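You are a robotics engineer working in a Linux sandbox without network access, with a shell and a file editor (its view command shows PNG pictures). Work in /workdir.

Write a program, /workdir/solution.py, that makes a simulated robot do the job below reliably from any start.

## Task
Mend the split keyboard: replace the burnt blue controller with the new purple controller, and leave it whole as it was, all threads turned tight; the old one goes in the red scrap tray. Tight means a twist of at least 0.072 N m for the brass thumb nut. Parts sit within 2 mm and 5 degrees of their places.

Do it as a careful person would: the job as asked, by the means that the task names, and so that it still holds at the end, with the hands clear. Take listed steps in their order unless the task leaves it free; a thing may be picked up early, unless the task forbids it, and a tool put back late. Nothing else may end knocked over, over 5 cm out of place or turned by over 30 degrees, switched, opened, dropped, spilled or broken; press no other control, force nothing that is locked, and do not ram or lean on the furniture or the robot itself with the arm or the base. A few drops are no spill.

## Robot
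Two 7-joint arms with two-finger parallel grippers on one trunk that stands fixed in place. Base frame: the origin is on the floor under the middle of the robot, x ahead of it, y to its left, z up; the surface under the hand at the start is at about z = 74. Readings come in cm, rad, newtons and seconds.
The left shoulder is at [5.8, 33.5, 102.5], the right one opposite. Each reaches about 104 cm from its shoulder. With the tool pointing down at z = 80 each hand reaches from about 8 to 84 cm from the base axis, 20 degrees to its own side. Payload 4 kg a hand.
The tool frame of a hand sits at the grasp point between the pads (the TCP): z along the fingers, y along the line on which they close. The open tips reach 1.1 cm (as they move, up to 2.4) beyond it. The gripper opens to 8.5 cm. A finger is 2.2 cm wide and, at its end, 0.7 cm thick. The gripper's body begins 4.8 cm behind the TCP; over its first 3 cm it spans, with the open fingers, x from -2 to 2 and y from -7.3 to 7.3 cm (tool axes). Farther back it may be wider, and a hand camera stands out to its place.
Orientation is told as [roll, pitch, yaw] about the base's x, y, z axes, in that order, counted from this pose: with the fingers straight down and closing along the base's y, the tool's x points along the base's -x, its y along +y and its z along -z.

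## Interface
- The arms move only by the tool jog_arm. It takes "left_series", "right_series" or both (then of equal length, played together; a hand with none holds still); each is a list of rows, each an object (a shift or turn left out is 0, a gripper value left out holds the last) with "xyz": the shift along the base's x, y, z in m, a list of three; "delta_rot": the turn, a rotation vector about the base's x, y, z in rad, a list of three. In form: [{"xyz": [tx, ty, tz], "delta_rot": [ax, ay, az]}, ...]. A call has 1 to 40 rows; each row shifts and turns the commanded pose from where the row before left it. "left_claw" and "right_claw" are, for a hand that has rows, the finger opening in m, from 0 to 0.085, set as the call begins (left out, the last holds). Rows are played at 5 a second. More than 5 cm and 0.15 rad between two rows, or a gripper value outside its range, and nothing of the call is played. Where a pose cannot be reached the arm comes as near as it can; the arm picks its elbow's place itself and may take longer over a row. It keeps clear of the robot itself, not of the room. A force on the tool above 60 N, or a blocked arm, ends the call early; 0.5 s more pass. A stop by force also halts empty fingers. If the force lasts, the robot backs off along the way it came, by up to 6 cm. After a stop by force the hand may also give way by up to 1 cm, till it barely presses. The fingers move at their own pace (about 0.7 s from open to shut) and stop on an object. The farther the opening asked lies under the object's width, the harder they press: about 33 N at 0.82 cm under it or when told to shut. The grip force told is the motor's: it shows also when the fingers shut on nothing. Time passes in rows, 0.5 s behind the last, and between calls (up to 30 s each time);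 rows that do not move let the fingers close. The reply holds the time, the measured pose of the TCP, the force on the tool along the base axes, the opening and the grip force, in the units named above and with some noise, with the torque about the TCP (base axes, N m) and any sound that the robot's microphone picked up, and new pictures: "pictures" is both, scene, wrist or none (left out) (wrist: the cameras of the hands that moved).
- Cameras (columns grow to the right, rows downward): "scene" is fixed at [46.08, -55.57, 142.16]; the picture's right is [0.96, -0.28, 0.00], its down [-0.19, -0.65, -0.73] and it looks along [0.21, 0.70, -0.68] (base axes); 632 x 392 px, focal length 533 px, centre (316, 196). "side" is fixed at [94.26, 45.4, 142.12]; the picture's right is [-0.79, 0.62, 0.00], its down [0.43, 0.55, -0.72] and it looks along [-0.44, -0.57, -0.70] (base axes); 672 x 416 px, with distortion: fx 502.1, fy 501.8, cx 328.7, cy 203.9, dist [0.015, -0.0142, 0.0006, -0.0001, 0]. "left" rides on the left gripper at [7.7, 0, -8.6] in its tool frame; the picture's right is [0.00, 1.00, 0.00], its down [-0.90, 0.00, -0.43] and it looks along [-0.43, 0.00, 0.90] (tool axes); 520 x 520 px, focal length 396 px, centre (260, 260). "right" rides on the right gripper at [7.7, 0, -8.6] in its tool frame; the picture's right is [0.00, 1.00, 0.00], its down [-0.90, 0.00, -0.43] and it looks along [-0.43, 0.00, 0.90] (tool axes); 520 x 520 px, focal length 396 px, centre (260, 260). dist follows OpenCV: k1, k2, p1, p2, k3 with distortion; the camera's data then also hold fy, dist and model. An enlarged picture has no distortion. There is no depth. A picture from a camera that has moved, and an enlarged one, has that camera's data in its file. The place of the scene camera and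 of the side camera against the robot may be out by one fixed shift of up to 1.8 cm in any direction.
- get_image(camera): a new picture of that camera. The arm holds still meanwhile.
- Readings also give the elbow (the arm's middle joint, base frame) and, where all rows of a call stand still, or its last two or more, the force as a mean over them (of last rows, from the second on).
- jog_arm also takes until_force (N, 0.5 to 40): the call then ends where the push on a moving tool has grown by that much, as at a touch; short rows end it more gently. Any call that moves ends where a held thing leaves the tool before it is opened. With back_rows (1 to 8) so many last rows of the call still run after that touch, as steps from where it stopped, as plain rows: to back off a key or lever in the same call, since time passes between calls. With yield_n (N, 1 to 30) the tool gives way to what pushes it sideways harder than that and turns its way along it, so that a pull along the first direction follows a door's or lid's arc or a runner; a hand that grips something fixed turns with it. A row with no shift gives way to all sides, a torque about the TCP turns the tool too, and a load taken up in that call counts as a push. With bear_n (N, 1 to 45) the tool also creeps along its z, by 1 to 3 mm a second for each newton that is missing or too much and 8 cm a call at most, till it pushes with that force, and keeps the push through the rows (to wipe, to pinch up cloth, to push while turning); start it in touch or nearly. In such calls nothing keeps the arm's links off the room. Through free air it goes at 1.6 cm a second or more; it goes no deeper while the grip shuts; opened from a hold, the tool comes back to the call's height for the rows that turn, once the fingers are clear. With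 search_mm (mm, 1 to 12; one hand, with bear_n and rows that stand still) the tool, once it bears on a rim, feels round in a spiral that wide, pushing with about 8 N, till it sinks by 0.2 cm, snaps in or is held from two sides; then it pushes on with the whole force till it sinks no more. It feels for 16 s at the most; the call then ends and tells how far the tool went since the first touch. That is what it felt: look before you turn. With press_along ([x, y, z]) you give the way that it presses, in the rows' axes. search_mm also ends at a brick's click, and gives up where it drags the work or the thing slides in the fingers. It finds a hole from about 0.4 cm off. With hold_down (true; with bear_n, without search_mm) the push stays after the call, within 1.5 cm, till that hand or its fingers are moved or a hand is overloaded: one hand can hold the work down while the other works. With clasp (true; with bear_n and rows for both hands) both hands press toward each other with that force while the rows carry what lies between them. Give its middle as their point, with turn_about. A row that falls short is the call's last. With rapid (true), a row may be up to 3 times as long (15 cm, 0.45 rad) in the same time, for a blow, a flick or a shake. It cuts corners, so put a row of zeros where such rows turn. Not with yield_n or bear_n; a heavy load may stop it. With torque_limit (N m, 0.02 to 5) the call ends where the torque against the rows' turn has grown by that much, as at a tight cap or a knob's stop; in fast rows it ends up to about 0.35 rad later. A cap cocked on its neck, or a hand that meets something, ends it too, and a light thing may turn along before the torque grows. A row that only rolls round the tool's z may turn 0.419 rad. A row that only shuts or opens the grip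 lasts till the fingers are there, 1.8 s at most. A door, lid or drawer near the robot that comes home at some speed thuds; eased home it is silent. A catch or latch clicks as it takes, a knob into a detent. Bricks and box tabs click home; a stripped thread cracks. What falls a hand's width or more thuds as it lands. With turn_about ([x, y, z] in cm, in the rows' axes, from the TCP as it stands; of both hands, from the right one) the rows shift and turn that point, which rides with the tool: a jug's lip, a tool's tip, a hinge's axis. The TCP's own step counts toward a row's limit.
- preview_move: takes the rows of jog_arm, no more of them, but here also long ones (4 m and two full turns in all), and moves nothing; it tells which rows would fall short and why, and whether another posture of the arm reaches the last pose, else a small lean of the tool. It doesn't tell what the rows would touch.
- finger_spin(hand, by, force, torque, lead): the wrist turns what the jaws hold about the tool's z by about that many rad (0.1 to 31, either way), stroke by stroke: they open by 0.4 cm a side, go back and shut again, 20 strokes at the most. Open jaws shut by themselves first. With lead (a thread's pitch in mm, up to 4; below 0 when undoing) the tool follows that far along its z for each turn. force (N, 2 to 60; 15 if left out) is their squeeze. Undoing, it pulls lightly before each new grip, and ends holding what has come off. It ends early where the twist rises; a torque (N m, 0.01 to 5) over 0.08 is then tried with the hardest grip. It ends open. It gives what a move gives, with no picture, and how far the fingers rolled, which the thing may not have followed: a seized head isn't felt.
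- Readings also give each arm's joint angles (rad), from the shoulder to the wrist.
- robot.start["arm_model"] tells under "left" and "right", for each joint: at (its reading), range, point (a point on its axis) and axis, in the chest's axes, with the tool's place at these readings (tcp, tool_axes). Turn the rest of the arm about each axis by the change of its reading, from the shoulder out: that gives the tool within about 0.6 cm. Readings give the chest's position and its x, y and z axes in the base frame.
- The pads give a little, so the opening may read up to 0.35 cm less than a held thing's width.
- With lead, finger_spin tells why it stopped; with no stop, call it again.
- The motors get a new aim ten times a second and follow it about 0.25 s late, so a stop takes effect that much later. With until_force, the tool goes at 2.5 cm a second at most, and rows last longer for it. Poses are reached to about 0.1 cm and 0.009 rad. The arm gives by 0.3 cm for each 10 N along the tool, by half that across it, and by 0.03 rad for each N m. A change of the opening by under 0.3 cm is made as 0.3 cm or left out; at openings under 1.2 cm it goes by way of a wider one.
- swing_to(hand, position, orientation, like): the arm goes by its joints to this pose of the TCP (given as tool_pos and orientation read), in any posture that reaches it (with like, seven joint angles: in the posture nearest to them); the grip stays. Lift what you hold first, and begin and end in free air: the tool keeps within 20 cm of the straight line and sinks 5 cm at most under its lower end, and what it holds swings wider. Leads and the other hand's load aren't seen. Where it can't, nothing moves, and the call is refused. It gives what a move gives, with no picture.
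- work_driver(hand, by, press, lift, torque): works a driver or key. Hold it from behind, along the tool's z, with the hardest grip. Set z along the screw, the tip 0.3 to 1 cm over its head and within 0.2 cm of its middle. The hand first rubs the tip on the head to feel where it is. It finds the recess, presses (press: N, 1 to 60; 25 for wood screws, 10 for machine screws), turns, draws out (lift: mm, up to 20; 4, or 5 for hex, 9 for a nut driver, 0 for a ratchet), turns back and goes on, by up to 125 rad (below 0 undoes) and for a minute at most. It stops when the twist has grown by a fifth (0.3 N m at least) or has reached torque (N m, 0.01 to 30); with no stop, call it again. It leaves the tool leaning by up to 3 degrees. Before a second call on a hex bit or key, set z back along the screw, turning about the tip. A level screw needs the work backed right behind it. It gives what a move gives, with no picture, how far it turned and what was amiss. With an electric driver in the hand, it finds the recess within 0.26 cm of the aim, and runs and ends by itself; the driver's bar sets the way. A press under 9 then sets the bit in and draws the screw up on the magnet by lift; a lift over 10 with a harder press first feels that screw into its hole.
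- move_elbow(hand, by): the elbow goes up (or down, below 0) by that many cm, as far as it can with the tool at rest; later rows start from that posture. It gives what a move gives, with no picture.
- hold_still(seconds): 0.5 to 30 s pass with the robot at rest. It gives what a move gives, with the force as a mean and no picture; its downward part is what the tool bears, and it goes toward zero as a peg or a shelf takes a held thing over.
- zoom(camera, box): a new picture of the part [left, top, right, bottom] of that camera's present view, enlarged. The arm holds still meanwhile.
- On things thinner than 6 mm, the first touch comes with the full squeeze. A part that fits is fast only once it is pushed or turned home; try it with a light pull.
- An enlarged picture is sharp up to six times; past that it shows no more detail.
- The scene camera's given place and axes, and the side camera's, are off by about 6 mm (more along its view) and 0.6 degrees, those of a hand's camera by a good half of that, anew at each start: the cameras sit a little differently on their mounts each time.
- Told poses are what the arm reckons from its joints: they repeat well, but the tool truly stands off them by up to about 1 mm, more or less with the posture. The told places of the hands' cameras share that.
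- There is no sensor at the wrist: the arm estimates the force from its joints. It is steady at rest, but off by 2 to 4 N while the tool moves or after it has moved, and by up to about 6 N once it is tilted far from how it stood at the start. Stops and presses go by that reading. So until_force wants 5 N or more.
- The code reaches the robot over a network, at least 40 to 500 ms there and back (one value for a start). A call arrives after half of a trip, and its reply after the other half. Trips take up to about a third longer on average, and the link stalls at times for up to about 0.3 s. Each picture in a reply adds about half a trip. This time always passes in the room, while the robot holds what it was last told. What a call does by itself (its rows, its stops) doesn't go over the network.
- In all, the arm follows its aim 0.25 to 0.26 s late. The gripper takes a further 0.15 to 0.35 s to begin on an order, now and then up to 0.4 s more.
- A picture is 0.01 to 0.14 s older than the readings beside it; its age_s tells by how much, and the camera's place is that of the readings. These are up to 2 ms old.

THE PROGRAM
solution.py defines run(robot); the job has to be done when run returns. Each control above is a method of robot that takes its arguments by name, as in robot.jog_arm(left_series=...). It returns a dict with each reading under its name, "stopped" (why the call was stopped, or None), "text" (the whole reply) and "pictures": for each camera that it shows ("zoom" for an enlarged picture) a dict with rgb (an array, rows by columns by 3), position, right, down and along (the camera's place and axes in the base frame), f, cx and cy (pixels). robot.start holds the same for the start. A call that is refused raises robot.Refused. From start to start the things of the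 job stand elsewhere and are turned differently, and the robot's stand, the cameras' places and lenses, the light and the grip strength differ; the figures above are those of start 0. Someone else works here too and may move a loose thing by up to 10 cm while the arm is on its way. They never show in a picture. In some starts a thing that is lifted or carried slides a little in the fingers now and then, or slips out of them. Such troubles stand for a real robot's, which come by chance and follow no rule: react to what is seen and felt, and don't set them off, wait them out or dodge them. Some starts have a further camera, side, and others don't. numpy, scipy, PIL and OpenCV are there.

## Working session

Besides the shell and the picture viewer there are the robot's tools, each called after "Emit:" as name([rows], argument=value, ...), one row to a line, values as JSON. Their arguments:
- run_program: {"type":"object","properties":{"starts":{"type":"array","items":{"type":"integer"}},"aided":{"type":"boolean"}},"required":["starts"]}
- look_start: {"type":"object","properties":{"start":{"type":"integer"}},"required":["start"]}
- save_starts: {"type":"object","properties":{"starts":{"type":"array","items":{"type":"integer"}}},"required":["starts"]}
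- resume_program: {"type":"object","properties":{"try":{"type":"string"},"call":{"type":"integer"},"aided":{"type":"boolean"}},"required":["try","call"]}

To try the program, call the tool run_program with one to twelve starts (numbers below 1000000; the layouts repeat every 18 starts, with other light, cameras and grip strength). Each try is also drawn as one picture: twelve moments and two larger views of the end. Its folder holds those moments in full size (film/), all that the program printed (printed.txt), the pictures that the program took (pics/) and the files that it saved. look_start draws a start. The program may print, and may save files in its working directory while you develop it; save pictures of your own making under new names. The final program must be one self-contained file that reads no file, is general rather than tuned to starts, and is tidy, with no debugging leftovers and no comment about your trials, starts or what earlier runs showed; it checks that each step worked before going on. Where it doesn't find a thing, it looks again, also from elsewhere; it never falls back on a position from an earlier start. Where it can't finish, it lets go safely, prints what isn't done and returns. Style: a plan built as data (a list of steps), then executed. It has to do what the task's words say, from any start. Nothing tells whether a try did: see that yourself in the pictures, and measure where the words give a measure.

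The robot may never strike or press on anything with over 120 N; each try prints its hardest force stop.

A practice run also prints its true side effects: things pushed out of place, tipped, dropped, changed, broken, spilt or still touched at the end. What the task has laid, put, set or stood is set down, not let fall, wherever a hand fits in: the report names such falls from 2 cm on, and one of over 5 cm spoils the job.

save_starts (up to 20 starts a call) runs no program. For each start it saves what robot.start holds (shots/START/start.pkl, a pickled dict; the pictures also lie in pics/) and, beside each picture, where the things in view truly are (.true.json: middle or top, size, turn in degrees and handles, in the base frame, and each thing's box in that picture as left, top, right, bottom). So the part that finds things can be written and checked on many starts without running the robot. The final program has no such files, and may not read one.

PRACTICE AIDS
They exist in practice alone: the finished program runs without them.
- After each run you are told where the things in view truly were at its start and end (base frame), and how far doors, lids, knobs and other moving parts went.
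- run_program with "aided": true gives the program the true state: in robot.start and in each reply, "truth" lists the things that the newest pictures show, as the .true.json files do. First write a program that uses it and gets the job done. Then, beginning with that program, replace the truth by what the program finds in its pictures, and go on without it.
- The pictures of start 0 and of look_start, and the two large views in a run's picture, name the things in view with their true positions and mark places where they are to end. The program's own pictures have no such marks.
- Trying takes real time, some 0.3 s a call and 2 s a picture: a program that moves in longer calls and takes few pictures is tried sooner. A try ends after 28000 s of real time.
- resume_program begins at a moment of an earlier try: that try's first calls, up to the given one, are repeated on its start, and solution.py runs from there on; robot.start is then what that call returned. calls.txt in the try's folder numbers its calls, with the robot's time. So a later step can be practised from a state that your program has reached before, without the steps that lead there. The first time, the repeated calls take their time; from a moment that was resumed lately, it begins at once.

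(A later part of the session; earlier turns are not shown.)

```bash
cd /workdir; grep -v "every row\|would fall" runs/015_start0/log.txt | cut -c1-210 | awk '/plug in the new/{c++} c<2' | grep -v "TRUE" | head -230
```

```text
   0.0 #0 == move the left arm aside
   0.0 #1 == find the keyboard and the trays
  11.9 #7    fit 1 recognise share 0.38 d [-0.478 -1.146  0.     0.    -0.    -0.143]
  11.9 #7    fit 2 recognise share 0.41 d [-0.671 -0.372  0.     0.     0.    -0.196]
  11.9 #7    fit 4 recognise share 0.44 d [ 0.069  0.328 -0.    -0.    -0.     0.122]
  11.9 #7    fit 5 recognise share 0.38 d [ 0.847  0.591  0.    -0.    -0.     0.237]
  11.9 #7 == calibrate the hand camera
  25.7 #11    lower 2.800 -> True pos [61.83  -4.02  81.24   0.     0.     0.516] F [0.1, 0.3, 0.7] gap 0.0/26.3 []
  26.9 #12    lift 2.000 -> None pos [61.84  -4.    83.21   0.     0.     0.516] F [-0.4, -0.8, -1.0] gap 0.0/26.6 []
  43.2 #22    calibrate -> (array([65.118, -5.229, 73.94 , -0.   ,  0.   ,  0.031]), array([-0.091,  0.067, -0.065,  0.206,  0.355,  0.49 ]))
  50.3 #24 == find the middle of the fingers
  53.0 #26    update keyboard -> {'keyboa': [65.178, -5.224, 0.041], 'spares': [67.19, -25.856, -4.365], 'scrap ': [60.455, 17.888, 32.857]}
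  53.0 #27    fit 19 sight share 0.88 d [-0.125 -0.01   0.006 -0.001  0.005 -0.   ]
  60.9 #33    settle -> [61.89  -3.99  81.68  -0.286  0.115 -0.172]
  62.7 #34    lower 1.390 -> False pos [61.87  -3.96  80.34  -0.286  0.115 -0.172] F [-0.3, 0.3, -0.7] gap 2.72/0.0 []
  67.8 #39    settle -> [61.82  -3.99  80.23  -0.286  0.115  0.286]
  70.0 #40    close_on near thumb nut -> None pos [61.82  -3.92  80.24  -0.229  0.115  0.286] F [0.6, 2.4, -0.6] gap 1.6/26.0 []
  70.0 #41    fit 20 check_grip share 0.74 d [ 0.024  0.01   0.164 -0.009  0.005 -0.   ]
  70.0 #41    check_grip -> [ 0.024  0.01  -1.286 -0.488  0.262 -0.001]
  74.1 #43 == take off the near thumb nut
  76.3 #45    update keyboard -> {'keyboa': [65.182, -5.227, 0.091], 'spares': [67.19, -25.856, -4.365], 'scrap ': [60.455, 17.888, 32.857]}
  76.3 #46    fit 21 sight share 0.87 d [-0.123  0.004  0.011 -0.001  0.004 -0.   ]
  76.3 #46    seat_error near thumb nut -> (0.123, 0.161, 0.004)
  84.3 #52    settle -> [61.91  -3.93  81.83  -0.229 -0.401 -0.401]
  86.2 #53    lower 1.429 -> False pos [61.91  -3.92  80.33  -0.229 -0.401 -0.401] F [0.2, -0.5, 0.9] gap 2.68/0.1 []
  91.3 #58    settle -> [61.97  -3.93  80.47  -0.229 -0.401  0.115]
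  98.1 #60    settle -> [61.961 -3.927 80.39   0.115  0.115 73.51 ]
 107.9 #62    turn_gripped near thumb nut 5.000 -> None pos [61.94  -3.93  80.44   0.172 -0.115  0.115] F [0.6, -0.3, -0.2] gap 1.56/19.2 []
 119.6 #68    settle -> [61.991 -3.907 80.51  -0.115 -0.115 73.396]
 129.4 #70    turn_gripped near thumb nut 5.000 -> None pos [61.99  -3.92  80.54  -0.    -0.286  0.115] F [-0.8, -0.6, 1.3] gap 1.6/18.7 []
 139.0 #74    settle -> [61.991 -3.947 80.52   0.401  0.229 73.74 ]
 148.8 #76    turn_gripped near thumb nut 5.000 -> None pos [61.95  -3.94  80.55   0.286 -0.115  0.401] F [-1.4, 0.7, 2.0] gap 1.56/18.7 []
 160.5 #82    settle -> [61.991 -3.947 80.48   0.     0.115 73.625]
 170.3 #84    turn_gripped near thumb nut 5.000 -> None pos [61.97  -3.93  80.53  -0.115 -0.115  0.   ] F [0.2, 0.5, 0.7] gap 1.6/19.7 []
 182.0 #90    settle -> [62.041 -3.987 80.68   0.     0.    73.625]
 192.1 #92    turn_gripped near thumb nut 5.000 -> None pos [61.98  -3.93  80.7    0.115  0.286  0.115] F [-4.0, -0.4, 1.1] gap 1.56/18.8 []
 259.7 #93    spin ->  pos [61.987 -3.921 80.78   0.    -0.229 19.996] F [-0.5, 0.6, -0.9] gap 2.48/0.1 ['fingers rolled: -12.915']
 259.7 #94    STOP finger_spin it has come off its thread and is still held
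 278.4 #94    spin -> it has come off its thread and is still held pos [61.957 -3.941 81.32  -0.    -0.286 19.824] F [-0.8, 0.3, -1.3] gap 1.56/33.1 ['fingers rolled: -3.142']
 280.1 #95    close_on near thumb nut -> None pos [61.947 -3.941 81.3   -0.    -0.286 19.824] F [-0.7, 0.4, -1.3] gap 1.56/32.4 []
 282.3 #96    lift 1.200 -> None pos [61.957 -3.931 82.48  -0.    -0.286 19.824] F [-0.2, -0.1, -2.1] gap 1.56/33.0 []
 282.3 #97    fit 22 check_grip share 0.77 d [-0.177  0.     0.068 -0.011  0.011 -0.   ]
 282.3 #97    check_grip -> [-0.177  0.    -1.382 -0.609  0.635 -0.003]
 286.4 #99    fit 23 update share 0.88 d [-0.231  0.245 -0.    -0.     0.    -0.009]
 286.4 #99    update spares tray -> {'keyboa': [65.182, -5.227, 0.091], 'spares': [66.978, -25.594, -4.902], 'scrap ': [60.455, 17.888, 32.857]}
 286.4 #100    fit 24 check_grip share 0.71 d [-0.031 -0.002  0.037  0.002 -0.007  0.   ]
 286.4 #100    check_grip -> [-0.207 -0.001 -1.345 -0.495  0.248  0.   ]
 291.2 #102    lower 1.400 -> True pos [ 71.691 -19.98   76.96    0.688  -0.115  -4.698] F [-0.2, 1.1, 0.0] gap 1.56/32.3 []
 296.7 #106    fit 25 sight share 0.92 d [ 0.01   0.024  0.045 -0.     0.    -0.   ]
 296.7 #106 == take off the far thumb nut
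 300.0 #108    update keyboard -> {'keyboa': [65.12, -5.205, 0.084], 'spares': [66.978, -25.594, -4.902], 'scrap ': [60.455, 17.888, 32.857]}
 300.0 #109    fit 26 sight share 0.85 d [-0.076 -0.01   0.013  0.     0.003 -0.   ]
 300.0 #109    seat_error far thumb nut -> (0.077, 0.163, 0.003)
 307.9 #115    settle -> [68.35  -6.51  81.89  -0.229 -0.229 -0.115]
 309.8 #116    lower 1.487 -> False pos [68.35  -6.5   80.3   -0.286 -0.115 -0.115] F [-0.6, -0.5, 0.2] gap 2.76/0.0 []
 314.9 #121    settle -> [68.35  -6.48  80.35  -0.     0.229 -0.172]
 326.2 #127    settle -> [68.281 -6.517 80.36  -0.115  0.    73.568]
 336.0 #129    turn_gripped far thumb nut 5.000 -> None pos [68.31  -6.55  80.48   0.    -0.172 -0.115] F [-2.2, -1.4, 1.7] gap 1.56/19.3 []
 347.8 #135    settle -> [68.351 -6.477 80.56  -0.172  0.    73.109]
 357.6 #137    turn_gripped far thumb nut 5.000 -> None pos [68.38  -6.54  80.48   0.    -0.115  0.   ] F [-1.7, -2.9, -1.4] gap 1.6/18.3 []
 369.6 #143    settle -> [68.391 -6.527 80.47   0.286  0.172 73.682]
 379.5 #145    turn_gripped far thumb nut 5.000 -> None pos [68.38  -6.56  80.53   0.172 -0.172  0.286] F [0.2, 0.1, -0.1] gap 1.56/19.2 []
 391.3 #151    settle -> [68.331 -6.557 80.62  -0.172  0.    73.682]
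 401.5 #153    turn_gripped far thumb nut 5.000 -> None pos [68.34  -6.54  80.64  -0.115 -0.229 -0.   ] F [0.1, 0.5, 2.1] gap 1.6/19.2 []
 412.6 #158    settle -> [68.321 -6.507 80.63   0.     0.286 73.912]
 422.4 #160    turn_gripped far thumb nut 5.000 -> None pos [68.35  -6.53  80.68   0.115  0.     0.401] F [-0.9, -0.6, 1.7] gap 1.56/19.1 []
 490.9 #161    spin ->  pos [68.33  -6.55  80.82  -0.286 -0.401  0.573] F [0.2, -0.6, -0.5] gap 2.48/0.2 ['fingers rolled: -12.566']
 490.9 #162    STOP finger_spin it has come off its thread and is still held
 509.6 #162    spin -> it has come off its thread and is still held pos [68.318 -6.491 81.41  -0.516 -0.172 10.485] F [-0.3, 1.9, -1.6] gap 1.56/32.6 ['fingers rolled: -3.316']
 511.2 #163    close_on far thumb nut -> None pos [68.308 -6.491 81.4   -0.516 -0.115 10.485] F [-0.2, 1.9, -1.7] gap 1.56/32.8 []
 513.5 #164    lift 1.200 -> None pos [68.378 -6.501 82.66  -0.516 -0.172 10.485] F [0.0, 1.6, -2.4] gap 1.56/32.6 []
 513.5 #165    fit 27 check_grip share 0.70 d [-0.177  0.003  0.026 -0.016  0.001 -0.   ]
 513.5 #165    check_grip -> [-0.177  0.003 -1.424 -0.919  0.037 -0.   ]
 517.5 #167    fit 28 update share 0.86 d [-0.013 -0.046 -0.    -0.     0.     0.002]
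 517.5 #167    update spares tray -> {'keyboa': [65.12, -5.205, 0.084], 'spares': [66.962, -25.639, -4.788], 'scrap ': [60.455, 17.888, 32.857]}
 517.5 #168    fit 29 check_grip share 0.74 d [ 0.008 -0.    -0.01   0.001  0.001  0.   ]
 517.5 #168    check_grip -> [-0.17   0.003 -1.434 -0.85   0.078 -0.001]
 522.2 #170    lower 1.400 -> True pos [ 71.271 -25.06   77.03    1.089   0.     -4.698] F [-0.7, 0.0, -0.2] gap 1.56/32.5 []
 527.9 #174    fit 30 sight share 0.91 d [-0.003 -0.007  0.067 -0.     0.    -0.   ]
 527.9 #174 == take off the guard
 531.3 #176    update keyboard -> {'keyboa': [65.081, -5.245, -0.221], 'spares': [66.962, -25.639, -4.788], 'scrap ': [60.455, 17.888, 32.857]}
 531.3 #177    fit 31 sight share 0.91 d [-0.027  0.004 -0.132 -0.002 -0.003  0.   ]
 538.9 #183    settle -> [65.08  -5.22  81.35   0.    -0.172  0.115]
 541.1 #184    lower 1.990 -> False pos [65.04  -5.29  79.33   0.    -0.115  0.115] F [-1.1, 0.3, -0.5] gap 4.96/0.0 []
 546.4 #189    settle -> [65.13  -5.25  79.44   0.229  0.286  0.115]
 548.6 #190    close_on guard -> None pos [65.13  -5.25  79.44   0.229  0.286  0.115] F [-1.1, -0.6, -0.9] gap 3.8/23.6 []
 552.4 #191    lift 1.500 -> None pos [65.15  -5.24  80.9    0.229  0.286  0.115] F [-1.0, 0.4, -1.5] gap 3.8/22.9 []
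 552.4 #192    fit 32 check_grip share 0.77 d [-0.074 -0.002 -0.029 -0.002 -0.005 -0.006]
 552.4 #192    check_grip -> [-0.074 -0.002 -1.649 -0.116 -0.266 -0.37 ]
 557.5 #194    fit 33 update share 0.76 d [-0.001  0.088 -0.     0.     0.    -0.002]
 557.5 #194    update spares tray -> {'keyboa': [65.081, -5.245, -0.221], 'spares': [66.968, -25.551, -4.895], 'scrap ': [60.455, 17.888, 32.857]}
 557.5 #195    fit 34 check_grip share 0.78 d [ 0.002  0.003 -0.006 -0.002 -0.001  0.   ]
 557.5 #195    check_grip -> [-0.072  0.001 -1.655 -0.237 -0.302 -0.364]
 562.6 #197    lower 1.400 -> True pos [ 68.901 -31.93   77.15    0.      0.172  -4.183] F [-0.9, 0.2, 0.2] gap 3.8/23.5 []
 568.0 #201    fit 35 sight share 0.97 d [ 0.029  0.008 -0.04   0.     0.     0.001]
 568.0 #201 == unplug the display
 571.8 #203    update keyboard -> {'keyboa': [65.055, -5.248, -0.198], 'spares': [66.968, -25.551, -4.895], 'scrap ': [60.455, 17.888, 32.857]}
 571.8 #204    fit 36 sight share 0.93 d [-0.02  -0.001 -0.002 -0.002  0.027 -0.   ]
 580.0 #210    settle -> [64.51  -5.21  80.86   0.     0.    -0.229]
 582.4 #211    lower 2.040 -> False pos [64.45  -5.25  78.73   0.     0.    -0.229] F [0.2, 0.0, -0.6] gap 2.6/0.0 []
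 587.6 #216    settle -> [64.45  -5.32  78.8    0.     0.    -0.229]
 587.6 #217    HEARD ['heard: pop']
 589.7 #217    close_on display -> None pos [64.44  -5.29  78.8    0.     0.    -0.229] F [0.0, 1.1, -1.9] gap 1.4/29.1 ['heard: pop']
 593.5 #218    lift 1.500 -> None pos [64.45  -5.27  80.32   0.     0.    -0.229] F [-0.7, 0.2, -1.5] gap 1.4/29.5 []
 593.5 #219    fit 37 check_grip share 1.00 d [-0.028 -0.     0.129 -0.003  0.005 -0.001]
 593.5 #219    check_grip -> [ 0.822 -0.    -1.751 -0.152  0.308 -0.065]
 598.1 #221    fit 38 update share 0.72 d [ 0.168 -0.011 -0.    -0.     0.    -0.   ]
 598.1 #221    update spares tray -> {'keyboa': [65.055, -5.248, -0.198], 'spares': [67.135, -25.577, -4.899], 'scrap ': [60.455, 17.888, 32.857]}
 598.1 #222    fit 39 check_grip share 0.99 d [-0.012  0.001  0.012 -0.001  0.001  0.   ]
 598.1 #222    check_grip -> [ 0.81   0.001 -1.739 -0.204  0.359 -0.042]
 602.9 #224    lower 1.400 -> True pos [ 62.641 -26.06   76.96    0.401  -0.172  -4.985] F [-0.2, -0.6, 0.9] gap 1.4/29.2 []
 608.4 #228    fit 40 sight share 0.91 d [-0.003 -0.032 -0.009 -0.     0.    -0.   ]
 608.4 #228 == put the burnt controller in the scrap tray
 612.0 #230    update keyboard -> {'keyboa': [65.098, -5.233, -0.189], 'spares': [67.135, -25.577, -4.899], 'scrap ': [60.455, 17.888, 32.857]}
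 612.0 #231    fit 41 sight share 0.82 d [-0.077 -0.016  0.173  0.001  0.068  0.001]
 619.8 #237    settle -> [65.86  -5.23  80.05   0.     0.    -0.286]
 622.1 #238    lower 1.970 -> False pos [65.93  -5.21  78.05   0.     0.    -0.286] F [0.6, 0.6, -0.5] gap 2.96/0.0 []
 627.2 #243    settle -> [65.95  -5.19  78.06   0.     0.    -0.286]
 627.2 #244    HEARD ['heard: pop']
 629.5 #244    close_on burnt controller -> None pos [65.9   -5.28  78.06   0.     0.     0.172] F [0.6, 0.5, -1.0] gap 1.8/25.1 ['heard: pop']
 633.3 #245    lift 1.500 -> None pos [65.94  -5.2   79.61   0.     0.     0.172] F [0.2, 0.6, -2.1] gap 1.8/24.9 []
 633.3 #246    fit 42 check_grip share 0.68 d [-0.07  -0.001  0.193 -0.003  0.004 -0.004]
 633.3 #246    check_grip -> [-0.07  -0.001 -1.907 -0.16   0.214 -0.217]
 638.2 #248    fit 43 update share 0.75 d [ 0.258  0.294 -0.    -0.    -0.    -0.011]
 638.2 #248    update scrap tray -> {'keyboa': [65.098, -5.233, -0.189], 'spares': [67.135, -25.577, -4.899], 'scrap ': [60.513, 18.274, 32.208]}
 638.2 #249    fit 44 check_grip share 0.69 d [ 0.003  0.001 -0.005 -0.001 -0.001  0.   ]
 638.2 #249    check_grip -> [-0.067  0.    -1.912 -0.218  0.174 -0.203]
 643.6 #251    lower 1.400 -> True pos [ 59.533  17.367  77.37    0.115 -11.918  43.086] F [1.1, -0.1, 0.2] gap 1.8/25.1 []
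 648.9 #254    lift 4.000 -> None pos [ 59.153  17.047  83.33    0.115 -11.918  43.086] F [0.5, 0.6, 0.4] gap 2.92/0.0 []
 648.9 #255 == plug in the new controller
 656.3 #260    fit 45 examine share 0.92 d [ 0.013 -0.003  0.007 -0.    -0.     0.005]
 656.3 #260    fit 46 examine share 0.87 d [-0.013  0.003  0.008  0.     0.     0.005]
 656.3 #260    examine new controller -> [ 64.079 -19.308  75.187  -0.044  -0.121  -4.914]
 656.3 #260    locate new controller -> [ 64.079 -19.308  75.187  -0.044  -0.121  -4.914]
 661.9 #263    settle -> [ 64.071 -19.33   79.28    0.057   0.229  -4.813]
 664.1 #264    lower 1.993 -> False pos [ 64.051 -19.31   77.2    -0.      0.229  -4.813] F [0.3, -0.9, 0.2] gap 3.0/0.0 []
 669.2 #269    settle -> [ 64.061 -19.25   77.3     0.115   0.172  -5.271]
 671.4 #270    close_on new controller -> None pos [ 64.061 -19.25   77.31    0.115   0.172  -5.271] F [-0.6, 1.0, -0.6] gap 1.8/23.8 []
 673.2 #271    lift 1.200 -> None pos [ 64.081 -19.31   78.55    0.115   0.172  -5.271] F [-0.5, 0.2, -1.1] gap 1.8/24.5 []
 673.2 #272    fit 47 check_grip share 0.84 d [-0.025 -0.001  0.029 -0.002  0.003 -0.006]
 673.2 #272    check_grip -> [-0.025 -0.001 -2.071 -0.122  0.17  -0.32 ]
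 677.7 #274    update keyboard -> {'keyboa': [65.107, -5.209, -0.131], 'spares': [67.135, -25.577, -4.899], 'scrap ': [60.513, 18.274, 32.208]}
 677.7 #275    fit 48 check_grip share 0.83 d [-0.005 -0.001  0.006  0.     0.001  0.001]
 677.7 #275    check_grip -> [-0.029 -0.002 -2.065 -0.109  0.225 -0.236]
 683.6 #280    settle -> [65.93  -5.19  78.69   0.     0.    -0.115]
 685.8 #281    lower 1.200 -> True pos [65.9   -5.22  78.42   0.     0.    -0.115] F [-0.9, 0.2, -0.6] gap 1.8/23.6 []
 685.8 #281    seat_error new controller -> (0.038, 0.375, 0.006)
 687.0 #282    lift 0.475 -> None pos [65.91  -5.16  78.89   0.     0.    -0.115] F [-0.9, 1.3, -0.2] gap 1.8/24.1 []
 687.0 #283    update keyboard -> {'keyboa': [65.132, -5.227, -0.083], 'spares': [67.135, -25.577, -4.899], 'scrap ': [60.513, 18.274, 32.208]}
 687.0 #284    fit 49 check_grip share 0.82 d [ 0.001  0.    -0.001 -0.001  0.     0.001]
 687.0 #284    check_grip -> [-0.028 -0.002 -2.066 -0.145  0.225 -0.164]
 690.0 #286    settle -> [65.97  -5.23  78.64   0.458 -0.115 -0.115]
 692.1 #287    lower 1.200 -> True pos [65.93  -5.24  78.52   0.401 -0.115 -0.115] F [-1.7, -0.3, -0.2] gap 1.8/23.9 []
 692.1 #287    seat_error new controller -> (0.026, 0.474, 0.006)
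 693.3 #288    lift 0.376 -> None pos [65.94  -5.19  78.93   0.458 -0.172 -0.115] F [0.2, 0.4, -0.3] gap 1.8/23.5 []
 693.3 #289    update keyboard -> {'keyboa': [65.121, -5.226, -0.033], 'spares': [67.135, -25.577, -4.899], 'scrap ': [60.513, 18.274, 32.208]}
 693.3 #290    fit 50 check_grip share 0.82 d [ 0.     0.001 -0.001  0.     0.     0.001]
 693.3 #290    check_grip -> [-0.028 -0.001 -2.067 -0.132  0.25  -0.125]
 699.2 #295    settle -> [65.98  -5.13  78.61   0.286 -0.172  0.115]
 701.6 #296    lower 1.200 -> True pos [65.9   -5.24  78.34   0.057 -0.115  0.   ] F [-0.9, 0.3, 0.1] gap 1.8/24.1 []
 701.6 #296    seat_error new controller -> (0.046, 0.293, 0.003)
 703.0 #297    lift 0.557 -> None pos [65.94  -5.17  78.93   0.057 -0.229 -0.   ] F [-0.1, 0.8, 0.3] gap 1.8/23.7 []
 703.0 #298    update keyboard -> {'keyboa': [65.179, -5.218, -0.03], 'spares': [67.135, -25.577, -4.899], 'scrap ': [60.513, 18.274, 32.208]}
 703.0 #299    fit 51 check_grip share 0.84 d [-0.003 -0.001  0.003  0.001 -0.001  0.001]
 703.0 #299    check_grip -> [-0.031 -0.001 -2.064 -0.069  0.217 -0.059]
 708.9 #304    settle -> [66.02  -5.21  78.62  -0.115 -0.573 -0.   ]
 711.0 #305    lower 1.200 -> True pos [65.97  -5.2   78.53  -0.115 -0.516  0.   ] F [0.0, 0.4, -0.4] gap 1.8/24.2 []
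 711.0 #305    seat_error new controller -> (0.025, 0.486, 0.006)
 712.2 #306    lift 0.364 -> None pos [65.98  -5.15  78.93  -0.115 -0.573 -0.   ] F [0.5, 0.5, -0.4] gap 1.8/23.3 []
 712.2 #307    update keyboard -> {'keyboa': [65.137, -5.226, -0.035], 'spares': [67.135, -25.577, -4.899], 'scrap ': [60.513, 18.274, 32.208]}
 712.2 #308    fit 52 check_grip share 0.83 d [ 0.003  0.    -0.003 -0.001 -0.     0.001]
 712.2 #308    check_grip -> [-0.028 -0.001 -2.067 -0.114  0.217 -0.026]
 716.0 #311    settle -> [65.98  -5.2   78.67   0.115 -0.115  0.   ]
 718.2 #312    lower 1.200 -> True pos [65.93  -5.25  78.36   0.172 -0.115  0.   ] F [-0.8, -1.5, -1.9] gap 1.8/23.8 []
 718.2 #312    seat_error new controller -> (0.036, 0.313, 0.002)
 719.7 #313    lift 0.537 -> None pos [65.95  -5.11  78.97   0.401 -0.229  0.   ] F [-0.4, 0.4, -1.3] gap 1.8/23.5 []
 719.7 #314    update keyboard -> {'keyboa': [65.153, -5.242, 0.063], 'spares': [67.135, -25.577, -4.899], 'scrap ': [60.513, 18.274, 32.208]}
 719.7 #315    fit 53 check_grip share 0.83 d [-0.001  0.     0.002  0.    -0.     0.   ]
 719.7 #315    check_grip -> [-0.03  -0.001 -2.066 -0.093  0.216 -0.011]
 722.5 #317    settle -> [65.96  -5.31  78.67  -0.286 -0.573  0.   ]
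 725.2 #318    lower 1.200 -> True pos [65.9   -5.26  78.33  -0.229 -0.516  0.   ] F [1.4, 1.4, -0.3] gap 1.8/24.1 []
 725.2 #318    seat_error new controller -> (0.070, 0.284, 0.008)
 726.7 #319    lift 0.566 -> None pos [66.    -5.26  78.9   -0.229 -0.573  0.   ] F [1.5, 1.0, -1.6] gap 1.8/24.2 []
```

```bash
cd /workdir; grep -v "every row\|would fall" runs/015_start7/log.txt | cut -c1-200 | awk '/plug in the new/{c++} c>=1 && c<4' | head -50; echo ....; grep -n "calibrate ->\|check_grip ->\|lower 2.8\|seat_error\|STOP\|HEARD\|PRINT\|close_on" runs/015_start7/log.txt | cut -c1-170 | head -60
```

```text
 634.1 #245 == plug in the new controller
 642.6 #250    fit 46 examine share 0.92 d [ 0.025  0.005 -0.014  0.     0.     0.008]
 642.6 #250    fit 47 examine share 0.87 d [-0.026 -0.005 -0.015 -0.    -0.     0.008]
 642.6 #250    examine new controller -> [ 62.673 -10.267  75.329   0.568   0.779 -27.112]
 642.6 #250    locate new controller -> [ 62.673 -10.267  75.329   0.568   0.779 -27.112]
 648.3 #253    settle -> [ 62.648 -10.278  79.47    0.172   0.286 -27.33 ]
 650.7 #254    lower 2.042 -> False pos [ 62.658 -10.298  77.34    0.057   0.286 -27.33 ] F [1.0, -1.7, 0.5] gap 3.0/0.1 []
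 652.7 #256    settle -> [ 62.668 -10.288  77.379  -0.286   0.    -27.33 ]
 652.7 #257       TRUE new purple contr [62.7, -10.5, 75.0] -117.0 0
 654.9 #257 PRINT plug in the new controller: the fingers missed the new controller
 654.9 #257 == freeing the hand
 656.0 #259       TRUE new purple contr [62.8, -10.2, 75.2] -117.0 17
 659.4 #260    lift 3.000 -> None pos [ 62.688 -10.308  80.42   -0.172  -0.115 -27.273] F [0.8, -0.4, -0.7] gap 1.99/0.0 []
 659.4 #260 == plug in the new controller
 665.3 #265    fit 48 examine share 0.93 d [ 0.042 -0.008 -0.032  0.     0.    -0.005]
 665.3 #265    fit 49 examine share 0.88 d [-0.042  0.008 -0.034 -0.    -0.    -0.005]
 665.3 #265    examine new controller -> [ 62.65  -10.159  75.403   0.369   1.344 -26.75 ]
 665.3 #265    locate new controller -> [ 62.65  -10.159  75.403   0.369   1.344 -26.75 ]
 670.9 #268    settle -> [ 62.637 -10.168  79.491   0.229  -0.172 -26.929]
 673.1 #269    lower 1.988 -> False pos [ 62.647 -10.168  77.531   0.229  -0.172 -26.929] F [2.4, 0.3, 0.7] gap 2.92/0.1 []
 674.1 #270    settle -> [ 62.637 -10.168  77.551   0.229  -0.172 -26.929]
....
19:  24.2 #11    lower 2.800 -> True pos [61.88   6.17  81.24   0.     0.115  0.401] F [1.2, -1.2, 0.0] gap 0.0/21.4 []
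21:  41.2 #22    calibrate -> (array([65.181,  4.98 , 73.94 , -0.   ,  0.   ,  0.028]), array([ 0.074,  0.049, -0.515, -0.319, -0.024, -0.091]))
28:  65.8 #38    close_on near thumb nut -> None pos [61.96   6.11  80.29   0.     0.057 -0.115] F [0.0, -3.0, -0.2] gap 1.6/24.2 []
30:  65.8 #39    check_grip -> [-0.01   0.148 -1.31   0.159  0.582  0.001]
34:  72.3 #44    seat_error near thumb nut -> (0.086, 0.120, 0.007)
69: 257.1 #93    STOP finger_spin it has come off its thread and is still held
72: 277.5 #94    close_on near thumb nut -> None pos [61.869  6.25  81.121  0.401 -0.286 19.939] F [1.8, -2.2, -0.8] gap 1.56/28.9 []
76: 279.7 #96    check_grip -> [-0.047  0.002 -1.239 -0.239  0.551 -0.001]
81: 283.8 #99    check_grip -> [-0.064  0.001 -1.22  -0.615  0.372  0.   ]
90: 297.4 #108    seat_error far thumb nut -> (0.070, 0.162, 0.009)
117: 482.1 #156    STOP finger_spin it has come off its thread and is still held
120: 502.4 #157    close_on far thumb nut -> None pos [68.24   3.718 81.381  0.286  0.     0.   ] F [1.0, -0.6, -0.5] gap 1.56/28.8 []
125: 504.6 #159    check_grip -> [-0.049  0.001 -1.473 -0.589  0.572 -0.003]
131: 508.9 #162    check_grip -> [-0.065  0.001 -1.281 -1.005  0.75  -0.005]
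146: 538.4 #183    close_on guard -> None pos [65.101  5.088 79.42   0.    -0.286 -0.229] F [2.1, -0.1, -0.8] gap 3.79/28.4 []
150: 542.2 #185    check_grip -> [-0.039  0.    -1.478  0.62  -0.537 -0.014]
156: 547.7 #188    check_grip -> [-0.035 -0.001 -1.483  0.801 -0.578 -0.005]
168: 573.6 #207    HEARD ['heard: pop']
169: 575.6 #207    close_on display -> None pos [64.41   5.058 78.779 -0.229  0.172 -0.115] F [2.5, -2.9, 0.7] gap 1.4/20.8 ['heard: pop']
173: 579.4 #209    check_grip -> [ 0.936 -0.003 -1.747  0.449 -0.302  0.073]
178: 584.0 #212    check_grip -> [ 0.929  0.    -1.742  0.519 -0.283  0.024]
190: 613.9 #234    close_on burnt controller -> None pos [65.83   5.008 78.07   0.115 -0.229 -0.115] F [0.9, -0.1, 0.2] gap 1.8/21.3 []
191: 613.9 #235    HEARD ['heard: pop']
195: 617.7 #236    check_grip -> [ 0.027  0.003 -1.887  0.092  0.354 -0.01 ]
203: 622.9 #239    check_grip -> [ 0.014  0.003 -1.863  0.121  0.656  0.012]
219: 654.9 #257 PRINT plug in the new controller: the fingers missed the new controller
231: 676.1 #271 PRINT plug in the new controller: the fingers missed the new controller
243: 700.8 #288 PRINT plug in the new controller: the fingers missed the new controller
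254: 726.6 #306 PRINT plug in the new controller: the fingers missed the new controller
273: 754.1 #326 PRINT plug in the new controller: the fingers missed the new controller
278: 762.8 #330 PRINT Not done: plug in the new controller; plug in the display; put the guard back; screw the near thumb nut tight; screw the far thumb nut tight; withdr
```

```bash
cd /workdir; sed -n 19,135p runs/015_start7/log.txt | cut -c1-190
```

```text
  24.2 #11    lower 2.800 -> True pos [61.88   6.17  81.24   0.     0.115  0.401] F [1.2, -1.2, 0.0] gap 0.0/21.4 []
  25.4 #12    lift 2.000 -> None pos [61.79   6.24  83.21   0.     0.     0.401] F [1.6, -1.8, -0.2] gap 0.0/20.3 []
  41.2 #22    calibrate -> (array([65.181,  4.98 , 73.94 , -0.   ,  0.   ,  0.028]), array([ 0.074,  0.049, -0.515, -0.319, -0.024, -0.091]))
  48.6 #24 == find the middle of the fingers
  51.4 #26    update keyboard -> {'keyboa': [65.18, 5.005, -0.037], 'spares': [62.882, -17.152, -27.332], 'scrap ': [64.282, 32.879, -8.935]}
  51.4 #27    fit 20 sight share 0.91 d [-0.054 -0.019 -0.032  0.     0.008 -0.   ]
  57.0 #31    settle -> [61.91   6.27  81.69  -0.401  0.286  0.   ]
  58.8 #32    lower 1.400 -> False pos [61.87   6.31  80.27  -0.401  0.286  0.   ] F [2.7, -1.5, 1.2] gap 2.71/0.1 []
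  63.8 #37    settle -> [61.87   6.3   80.27   0.115  0.286  0.   ]
  65.8 #38    close_on near thumb nut -> None pos [61.96   6.11  80.29   0.     0.057 -0.115] F [0.0, -3.0, -0.2] gap 1.6/24.2 []
  65.8 #39    fit 21 check_grip share 0.75 d [-0.01   0.148  0.14   0.003  0.01  -0.   ]
  65.8 #39    check_grip -> [-0.01   0.148 -1.31   0.159  0.582  0.001]
  70.2 #41 == take off the near thumb nut
  72.3 #43    update keyboard -> {'keyboa': [65.216, 4.993, 0.02], 'spares': [62.882, -17.152, -27.332], 'scrap ': [64.282, 32.879, -8.935]}
  72.3 #44    fit 22 sight share 0.87 d [-0.079 -0.033 -0.03  -0.001  0.007 -0.   ]
  72.3 #44    seat_error near thumb nut -> (0.086, 0.120, 0.007)
  77.0 #47    settle -> [62.03   6.278 81.76  -0.115  0.115 -0.115]
  78.7 #48    lower 1.399 -> False pos [62.03   6.328 80.37  -0.115  0.115 -0.115] F [1.1, -0.5, 1.4] gap 2.71/0.1 []
  83.7 #53    settle -> [62.07   6.378 80.41   0.    -0.229  0.115]
  94.7 #59    settle -> [62.058  6.253 80.35   0.115  0.172 73.167]
  94.7 #60       TRUE brass thumb nut [62.0, 6.1, 78.4] -165.0 0
 104.4 #61    turn_gripped near thumb nut 5.000 -> None pos [62.12   6.278 80.379 -0.229  0.    -0.115] F [2.9, -1.7, -0.8] gap 1.56/18.4 []
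 116.1 #67    settle -> [62.007  6.312 80.42   0.115  0.115 73.682]
 116.1 #68       TRUE brass thumb nut [62.0, 6.1, 78.5] 120.0 0
 126.1 #69    turn_gripped near thumb nut 5.000 -> None pos [62.13   6.268 80.431  0.229 -0.63   0.057] F [2.8, -2.3, -0.3] gap 1.6/19.2 []
 137.7 #75    settle -> [62.048  6.292 80.459 -0.229  0.057 73.396]
 137.7 #76       TRUE green acrylic gu [65.1, 4.9, 77.6] -90.0 0
 137.7 #76       TRUE red display modu [65.3, 4.9, 76.8] -90.0 0
 137.7 #76       TRUE brass thumb nut [68.3, 3.5, 78.3] -90.0 0
 137.7 #76       TRUE brass thumb nut [61.9, 6.2, 78.5] 45.0 0
 137.7 #76       TRUE burnt blue contr [65.9, 4.9, 75.9] -90.0 0
 137.7 #76       TRUE split keyboard h [64.0, 10.1, 76.3] -90.0 0
 147.7 #77    turn_gripped near thumb nut 5.000 -> None pos [62.11   6.338 80.4   -0.    -0.286  0.115] F [5.7, -0.1, 0.3] gap 1.56/17.8 []
 147.7 #78       TRUE green acrylic gu [65.1, 4.9, 77.6] -91.0 0
 147.7 #78       TRUE red display modu [65.3, 4.9, 76.8] -91.0 0
 147.7 #78       TRUE burnt blue contr [65.9, 4.9, 75.9] -91.0 0
 147.7 #78       TRUE split keyboard h [63.9, 10.1, 76.3] -91.0 0
 157.4 #81    settle -> [62.018  6.302 80.51   0.115  0.172 73.453]
 157.4 #82       TRUE brass thumb nut [68.3, 3.6, 78.3] -90.0 0
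 157.4 #82       TRUE brass thumb nut [61.9, 6.2, 78.6] -30.0 0
 157.4 #82       TRUE burnt blue contr [66.0, 4.9, 75.9] -90.0 0
 167.2 #83    turn_gripped near thumb nut 5.000 -> None pos [62.05   6.318 80.54   0.115 -0.401  0.115] F [3.6, -1.3, -1.0] gap 1.6/17.6 []
 178.6 #89    settle -> [62.058  6.262 80.56  -0.115 -0.172 73.625]
 178.6 #90       TRUE green acrylic gu [65.2, 4.9, 77.6] -90.0 0
 178.6 #90       TRUE red display modu [65.4, 4.9, 76.8] -90.0 0
 178.6 #90       TRUE brass thumb nut [62.0, 6.2, 78.6] -105.0 0
 188.6 #91    turn_gripped near thumb nut 5.000 -> None pos [62.06   6.328 80.6    0.115 -0.286 -0.   ] F [0.4, -2.2, 0.7] gap 1.56/18.2 []
 188.6 #92       TRUE brass thumb nut [68.4, 3.6, 78.3] -90.0 0
 188.6 #92       TRUE brass thumb nut [62.0, 6.2, 78.8] -96.0 0
 257.1 #92    spin ->  pos [61.925  6.296 80.691  0.401 -0.401  9.798] F [2.7, 0.7, 1.6] gap 2.48/0.1 ['fingers rolled: -12.741']
 257.1 #93    STOP finger_spin it has come off its thread and is still held
 257.1 #93       TRUE brass thumb nut [61.9, 6.1, 79.2] 94.0 1
 275.9 #93    spin -> it has come off its thread and is still held pos [61.879  6.25  81.141  0.401 -0.286 19.939] F [1.8, -2.1, -0.7] gap 1.56/28.8 ['fingers rolled: -3.316']
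 277.5 #94    close_on near thumb nut -> None pos [61.869  6.25  81.121  0.401 -0.286 19.939] F [1.8, -2.2, -0.8] gap 1.56/28.9 []
 277.5 #95       TRUE brass thumb nut [61.9, 6.1, 80.5] 94.0 1
 279.7 #95    lift 1.200 -> None pos [61.849  6.24  82.351  0.401 -0.286 19.939] F [0.0, -0.9, -1.1] gap 1.56/28.6 []
 279.7 #96    fit 23 check_grip share 0.69 d [-0.047  0.002  0.211 -0.004  0.01   0.   ]
 279.7 #96    check_grip -> [-0.047  0.002 -1.239 -0.239  0.551 -0.001]
 279.7 #97       TRUE brass thumb nut [69.2, -13.8, 77.4] 47.0 1
 283.8 #98    fit 24 update share 0.82 d [ 0.139  0.015  0.     0.    -0.     0.002]
 283.8 #98    update spares tray -> {'keyboa': [65.216, 4.993, 0.02], 'spares': [63.012, -17.202, -27.225], 'scrap ': [64.282, 32.879, -8.935]}
 283.8 #99    fit 25 check_grip share 0.71 d [-0.017 -0.001  0.019 -0.007 -0.003 -0.   ]
 283.8 #99    check_grip -> [-0.064  0.001 -1.22  -0.615  0.372  0.   ]
 283.8 #100       TRUE brass thumb nut [69.3, -13.8, 75.3] 47.0 1
 286.0 #101       TRUE brass thumb nut [69.3, -13.8, 75.0] 47.0 1
 288.7 #101    lower 1.400 -> True pos [ 69.378 -13.688  76.861   0.229  -0.401 -27.387] F [1.1, -1.1, 1.5] gap 1.56/28.6 []
 288.7 #102       TRUE brass thumb nut [69.3, -13.8, 74.9] 47.0 0
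 294.2 #105    fit 26 sight share 0.89 d [-0.114  0.017  0.029 -0.     0.    -0.   ]
 294.2 #105 == take off the far thumb nut
 297.4 #107    update keyboard -> {'keyboa': [65.099, 5.082, -0.241], 'spares': [63.012, -17.202, -27.225], 'scrap ': [64.282, 32.879, -8.935]}
 297.4 #108    fit 27 sight share 0.93 d [-0.021 -0.067  0.012 -0.     0.009 -0.   ]
 297.4 #108    seat_error far thumb nut -> (0.070, 0.162, 0.009)
 301.1 #110    settle -> [68.28   3.778 81.781  0.401  0.115  0.   ]
 303.1 #111    lower 1.379 -> False pos [68.24   3.728 80.411  0.401  0.115  0.   ] F [1.2, -0.4, 0.6] gap 2.68/0.1 []
 306.1 #114    settle -> [68.3    3.778 80.39  -0.115  0.115  0.   ]
 317.5 #120    settle -> [68.278  3.762 80.48  -0.     0.115 73.51 ]
 317.5 #121       TRUE brass thumb nut [68.3, 3.6, 78.4] -165.0 0
 326.5 #122       TRUE brass thumb nut [68.3, 3.6, 78.4] -166.0 0
 327.3 #122    turn_gripped far thumb nut 5.000 -> None pos [68.419  3.678 80.51   0.    -0.229  0.229] F [3.1, -1.7, 0.3] gap 1.56/17.6 []
 339.1 #128    settle -> [68.297  3.792 80.45   0.115 -0.172 73.682]
 339.1 #129       TRUE brass thumb nut [68.4, 3.6, 78.5] 120.0 0
 348.1 #130       TRUE brass thumb nut [68.3, 3.6, 78.5] 120.0 0
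 348.1 #130       TRUE split keyboard h [63.9, 10.1, 76.3] -90.0 0
 348.9 #130    turn_gripped far thumb nut 5.000 -> None pos [68.52   3.728 80.47   0.    -0.172  0.115] F [5.0, -1.9, 0.3] gap 1.6/18.7 []
 360.7 #136    settle -> [68.277  3.772 80.481  0.286  0.286 73.682]
 360.7 #137       TRUE green acrylic gu [65.0, 4.9, 77.6] -90.0 0
 360.7 #137       TRUE brass thumb nut [68.3, 3.6, 78.5] 44.0 0
 370.8 #138    turn_gripped far thumb nut 5.000 -> None pos [68.43   3.718 80.53   0.115  0.115  0.057] F [3.8, -3.1, 0.1] gap 1.56/18.6 []
 382.6 #144    settle -> [68.317  3.791 80.56  -0.115  0.    73.797]
 382.6 #145       TRUE green acrylic gu [65.0, 4.9, 77.6] -91.0 0
 382.6 #145       TRUE red display modu [65.2, 4.9, 76.8] -91.0 0
 382.6 #145       TRUE brass thumb nut [68.2, 3.5, 78.6] -30.0 0
 392.6 #146    turn_gripped far thumb nut 5.000 -> None pos [68.42   3.698 80.6    0.115 -0.286  0.115] F [3.5, -2.1, -1.0] gap 1.6/18.6 []
 404.4 #152    settle -> [68.278  3.842 80.639 -0.229  0.229 73.51 ]
 404.4 #153       TRUE brass thumb nut [68.3, 3.6, 78.6] -105.0 0
 414.5 #154    turn_gripped far thumb nut 5.000 -> None pos [68.54   3.698 80.7    0.115 -0.516  0.115] F [5.5, -1.5, 1.1] gap 1.56/18.5 []
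 414.5 #155       TRUE brass thumb nut [68.3, 3.6, 78.8] -105.0 0
 482.1 #155    spin ->  pos [68.29   3.688 80.89   0.057  0.229  0.172] F [2.0, -0.9, -0.9] gap 2.48/0.0 ['fingers rolled: -12.566']
 482.1 #156    STOP finger_spin it has come off its thread and is still held
 482.1 #156       TRUE brass thumb nut [68.3, 3.6, 79.2] 74.0 0
 500.9 #156    spin -> it has come off its thread and is still held pos [68.24   3.718 81.37   0.172  0.     0.   ] F [1.1, -0.7, -0.6] gap 1.56/29.2 ['fingers rolled: -3.142']
 502.4 #157    close_on far thumb nut -> None pos [68.24   3.718 81.381  0.286  0.     0.   ] F [1.0, -0.6, -0.5] gap 1.56/28.8 []
 502.4 #158       TRUE brass thumb nut [68.2, 3.6, 80.4] 74.0 0
 504.6 #158    lift 1.200 -> None pos [68.21   3.688 82.6    0.172  0.     0.   ] F [0.9, -1.4, -1.0] gap 1.56/29.2 []
 504.6 #159       TRUE brass thumb nut [68.2, 3.6, 80.5] 74.0 0
 504.6 #159    fit 28 check_grip share 0.74 d [-0.049  0.001 -0.023 -0.01   0.01   0.   ]
 504.6 #159    check_grip -> [-0.049  0.001 -1.473 -0.589  0.572 -0.003]
 504.6 #160       TRUE brass thumb nut [67.0, -18.2, 77.7] 48.0 1
 508.9 #161       TRUE brass thumb nut [67.0, -18.2, 77.6] 48.0 1
 508.9 #161    fit 29 update share 0.82 d [ 0.033  0.005  0.     0.    -0.    -0.003]
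 508.9 #161    update spares tray -> {'keyboa': [65.099, 5.082, -0.241], 'spares': [63.043, -17.213, -27.376], 'scrap ': [64.282, 32.879, -8.935]}
 508.9 #162    fit 30 check_grip share 0.71 d [-0.018 -0.002  0.193 -0.007  0.003  0.   ]
 508.9 #162    check_grip -> [-0.065  0.001 -1.281 -1.005  0.75  -0.005]
 508.9 #163       TRUE brass thumb nut [67.1, -18.3, 75.3] 47.0 1
 510.9 #164       TRUE new purple contr [62.8, -10.4, 75.0] -117.0 0
 510.9 #164       TRUE brass thumb nut [67.1, -18.3, 75.0] 47.0 1
 510.9 #164       TRUE brass thumb nut [69.4, -13.8, 74.9] 47.0 0
```

```bash
cd /workdir; cat dev/vt.py; ls runs/015_start7/pics | head -30; cat runs/015_start7/pics/*zoom.json | head -c 900; sed -n 10,24p runs/015_start7/calls.txt
```

```text
import json,glob,sys,os
for _f in sorted(glob.glob('/workdir/dev/src/[a-c]_*.py')): exec(open(_f).read())
np.set_printoptions(precision=3,suppress=True,linewidth=170)
def pic(p):
    d=json.load(open(p+'.json')); d['rgb']=cv2.imread(p+'.png')[:,:,::-1].copy(); return d
M0=steps_to_poses(np.load('/workdir/dev/cal0.npy')[:6])
def gains_of(p):
    m=np.median(pic(p)['rgb'][:300].reshape(-1,3),0); return m.mean()/m
G0=gains_of('/workdir/runs/010_start0/b0_w')
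def V0(p): return View(pic('/workdir/runs/'+p.replace('/','_start0/')),M0,G0)
def six(T): return np.r_[T[:3,3],np.degrees(Rotation.from_matrix(T[:3,:3]).as_euler('xyz'))]
def overlay(model,T,v,text=''):
    im=np.ascontiguousarray(np.clip((v.rgb/255)**0.7*255,0,255).astype(np.uint8)[:,:,::-1])
    pl,px,inw=outline(model,T,v); m=match_edges(model,T,v,3); e=edge_errors(m,T,v); good={tuple(p) for p,x in zip(m[0],e) if abs(x)<2}
    for p,q in zip(px,pl): cv2.circle(im,tuple(int(x) for x in np.rint(np.clip(p,-1e4,1e4)*8)),10,(0,255,0) if tuple(q) in good else (0,0,255),-1,cv2.LINE_AA,3)
    cv2.putText(im,text,(3,14),0,0.45,(0,255,255),1); return im
def sheet(ims,cols,out='/tmp/a.png',sc=1):
    h=max(i.shape[0] for i in ims);w=max(i.shape[1] for i in ims); M=np.zeros((-(-len(ims)//cols)*h,cols*w,3),np.uint8)
    for k,i in enumerate(ims): M[k//cols*h:k//cols*h+i.shape[0],k%cols*w:k%cols*w+i.shape[1]]=i
    cv2.imwrite(out,cv2.resize(M,None,fx=sc,fy=sc,interpolation=cv2.INTER_AREA))
def plan(v,T,hx,hy,cell,tick=0.5,text=''):
    im=np.ascontiguousarray(np.clip((v.from_above(v.rgb,T,hx,hy,cell)/255)**0.7*255,0,255).astype(np.uint8)[:,:,::-1]); o=im.copy()
    for t in spaced(hx,tick): r=int(round((t+hx)/cell)); cv2.line(o,(0,r),(2000,r),(255,255,0),1); cv2.putText(im,'%.1f'%t,(0,r),0,0.35,(0,255,255),1)
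    for t in spaced(hy,tick): c=int(round((t+hy)/cell)); cv2.line(o,(c,0),(c,2000),(255,255,0),1); cv2.putText(im,'%.1f'%t,(c,10),0,0.35,(0,255,255),1)
    im=cv2.addWeighted(im,0.75,o,0.25,0); cv2.putText(im,text,(30,im.shape[0]-6),0,0.45,(0,255,255),1); return im
def measure(build,p0,views,T=np.eye(4),reaches=(12,9,7,5,4,3,3)):
    p=np.array(p0,float)
    for r in reaches:
        model=build(p); ms=[]
        for v in views:
            pl,px,inw=outline(model,T,v); m=match_edges(model,T,v,r)
            idx=[i for i,q in enumerate(pl) if (np.abs(m[0]-q).sum(1)<1e-9).any()]
            ms.append((idx,m[1],m[2]))
        def res(q):
            mod=build(q)
            return np.concatenate([(outline(mod,T,v)[1][i]*n).sum(1)-l for v,(i,n,l) in zip(views,ms)]+[(q-p0)*0.5])
        s=least_squares(res,p,loss='cauchy',f_scale=0.3*r,diff_step=None,x_scale=1.0,max_nfev=6); p=s.x
    return p,np.median(np.abs(s.fun)),len(s.fun)
def rectn(x0,x1,hy,z,tone,wall=0.,corner=.06,n=14):
    x,y=(x0+corner,x1-corner),hy-corner
    sides=[((x[0],-hy),(x[1],-hy)),((x1,-y),(x1,y)),((x[1],hy),(x[0],hy)),((x0,y),(x0,-y))]
    return np.vstack([line((*a,z),(*b,z),tone,wall,np.hypot(*np.subtract(a,b))/(n+.5)) for a,b in sides])
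000_left.json
000_left.png
000_right.json
000_right.png
000_scene.json
000_scene.png
000_side.json
000_side.png
003_right.json
003_right.png
006_right.json
006_right.png
008_right.json
008_right.png
011_right.json
011_right.png
017_zoom.json
017_zoom.png
020_zoom.json
020_zoom.png
022_zoom.json
022_zoom.png
025_zoom.json
025_zoom.png
027_zoom.json
027_zoom.png
030_right.json
030_right.png
032_right.json
032_right.png
{"position": [57.4, 2.58, 92.95], "right": [0.0003, 1.0, 0.0025], "down": [0.9034, -0.0013, 0.4289], "along": [0.4289, 0.0021, -0.9034], "f": 805.3, "cx": 144.2, "cy": 217.3, "age_s": 0.028}{"position": [55.39, 9.09, 99.48], "right": [0.0, 1.0, 0.0026], "down": [0.9031, -0.0011, 0.4293], "along": [0.4293, 0.0023, -0.9031], "f": 1145.3, "cx": 476.7, "cy": 268.7, "age_s": 0.017}{"position": [65.08, 12.78, 92.48], "right": [1.0, -0.0019, -0.0003], "down": [-0.0016, -0.9029, 0.43], "along": [-0.0011, -0.43, -0.9029], "f": 786.9, "cx": 267.9, "cy": 206.4, "age_s": 0.036}{"position": [72.81, 7.99, 93.07], "right": [0.0354, -0.9994, 0.0027], "down": [-0.9008, -0.0308, 0.4331], "along": [-0.4328, -0.0178, -0.9014], "f": 811.7, "cx": 139.2, "cy": 219.1, "age_s": 0.036}{"position": [74.8, 1.48, 99.55], "right": [0.036, -0.9994, 0.0023], "down": [-0.9008, -0.0315, 0.4332], "along": [-0.4328, -0.01710 19.2 s jog_arm
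11 24.2 s jog_arm
12 25.4 s jog_arm
13 28.3 s jog_arm
14 28.4 s zoom
15 30.8 s jog_arm
16 30.9 s zoom
17 35.0 s jog_arm
18 35.0 s zoom
19 38.9 s jog_arm
20 39.0 s zoom
21 41.2 s jog_arm
22 41.3 s zoom
23 48.6 s jog_arm
24 48.7 s get_image
```

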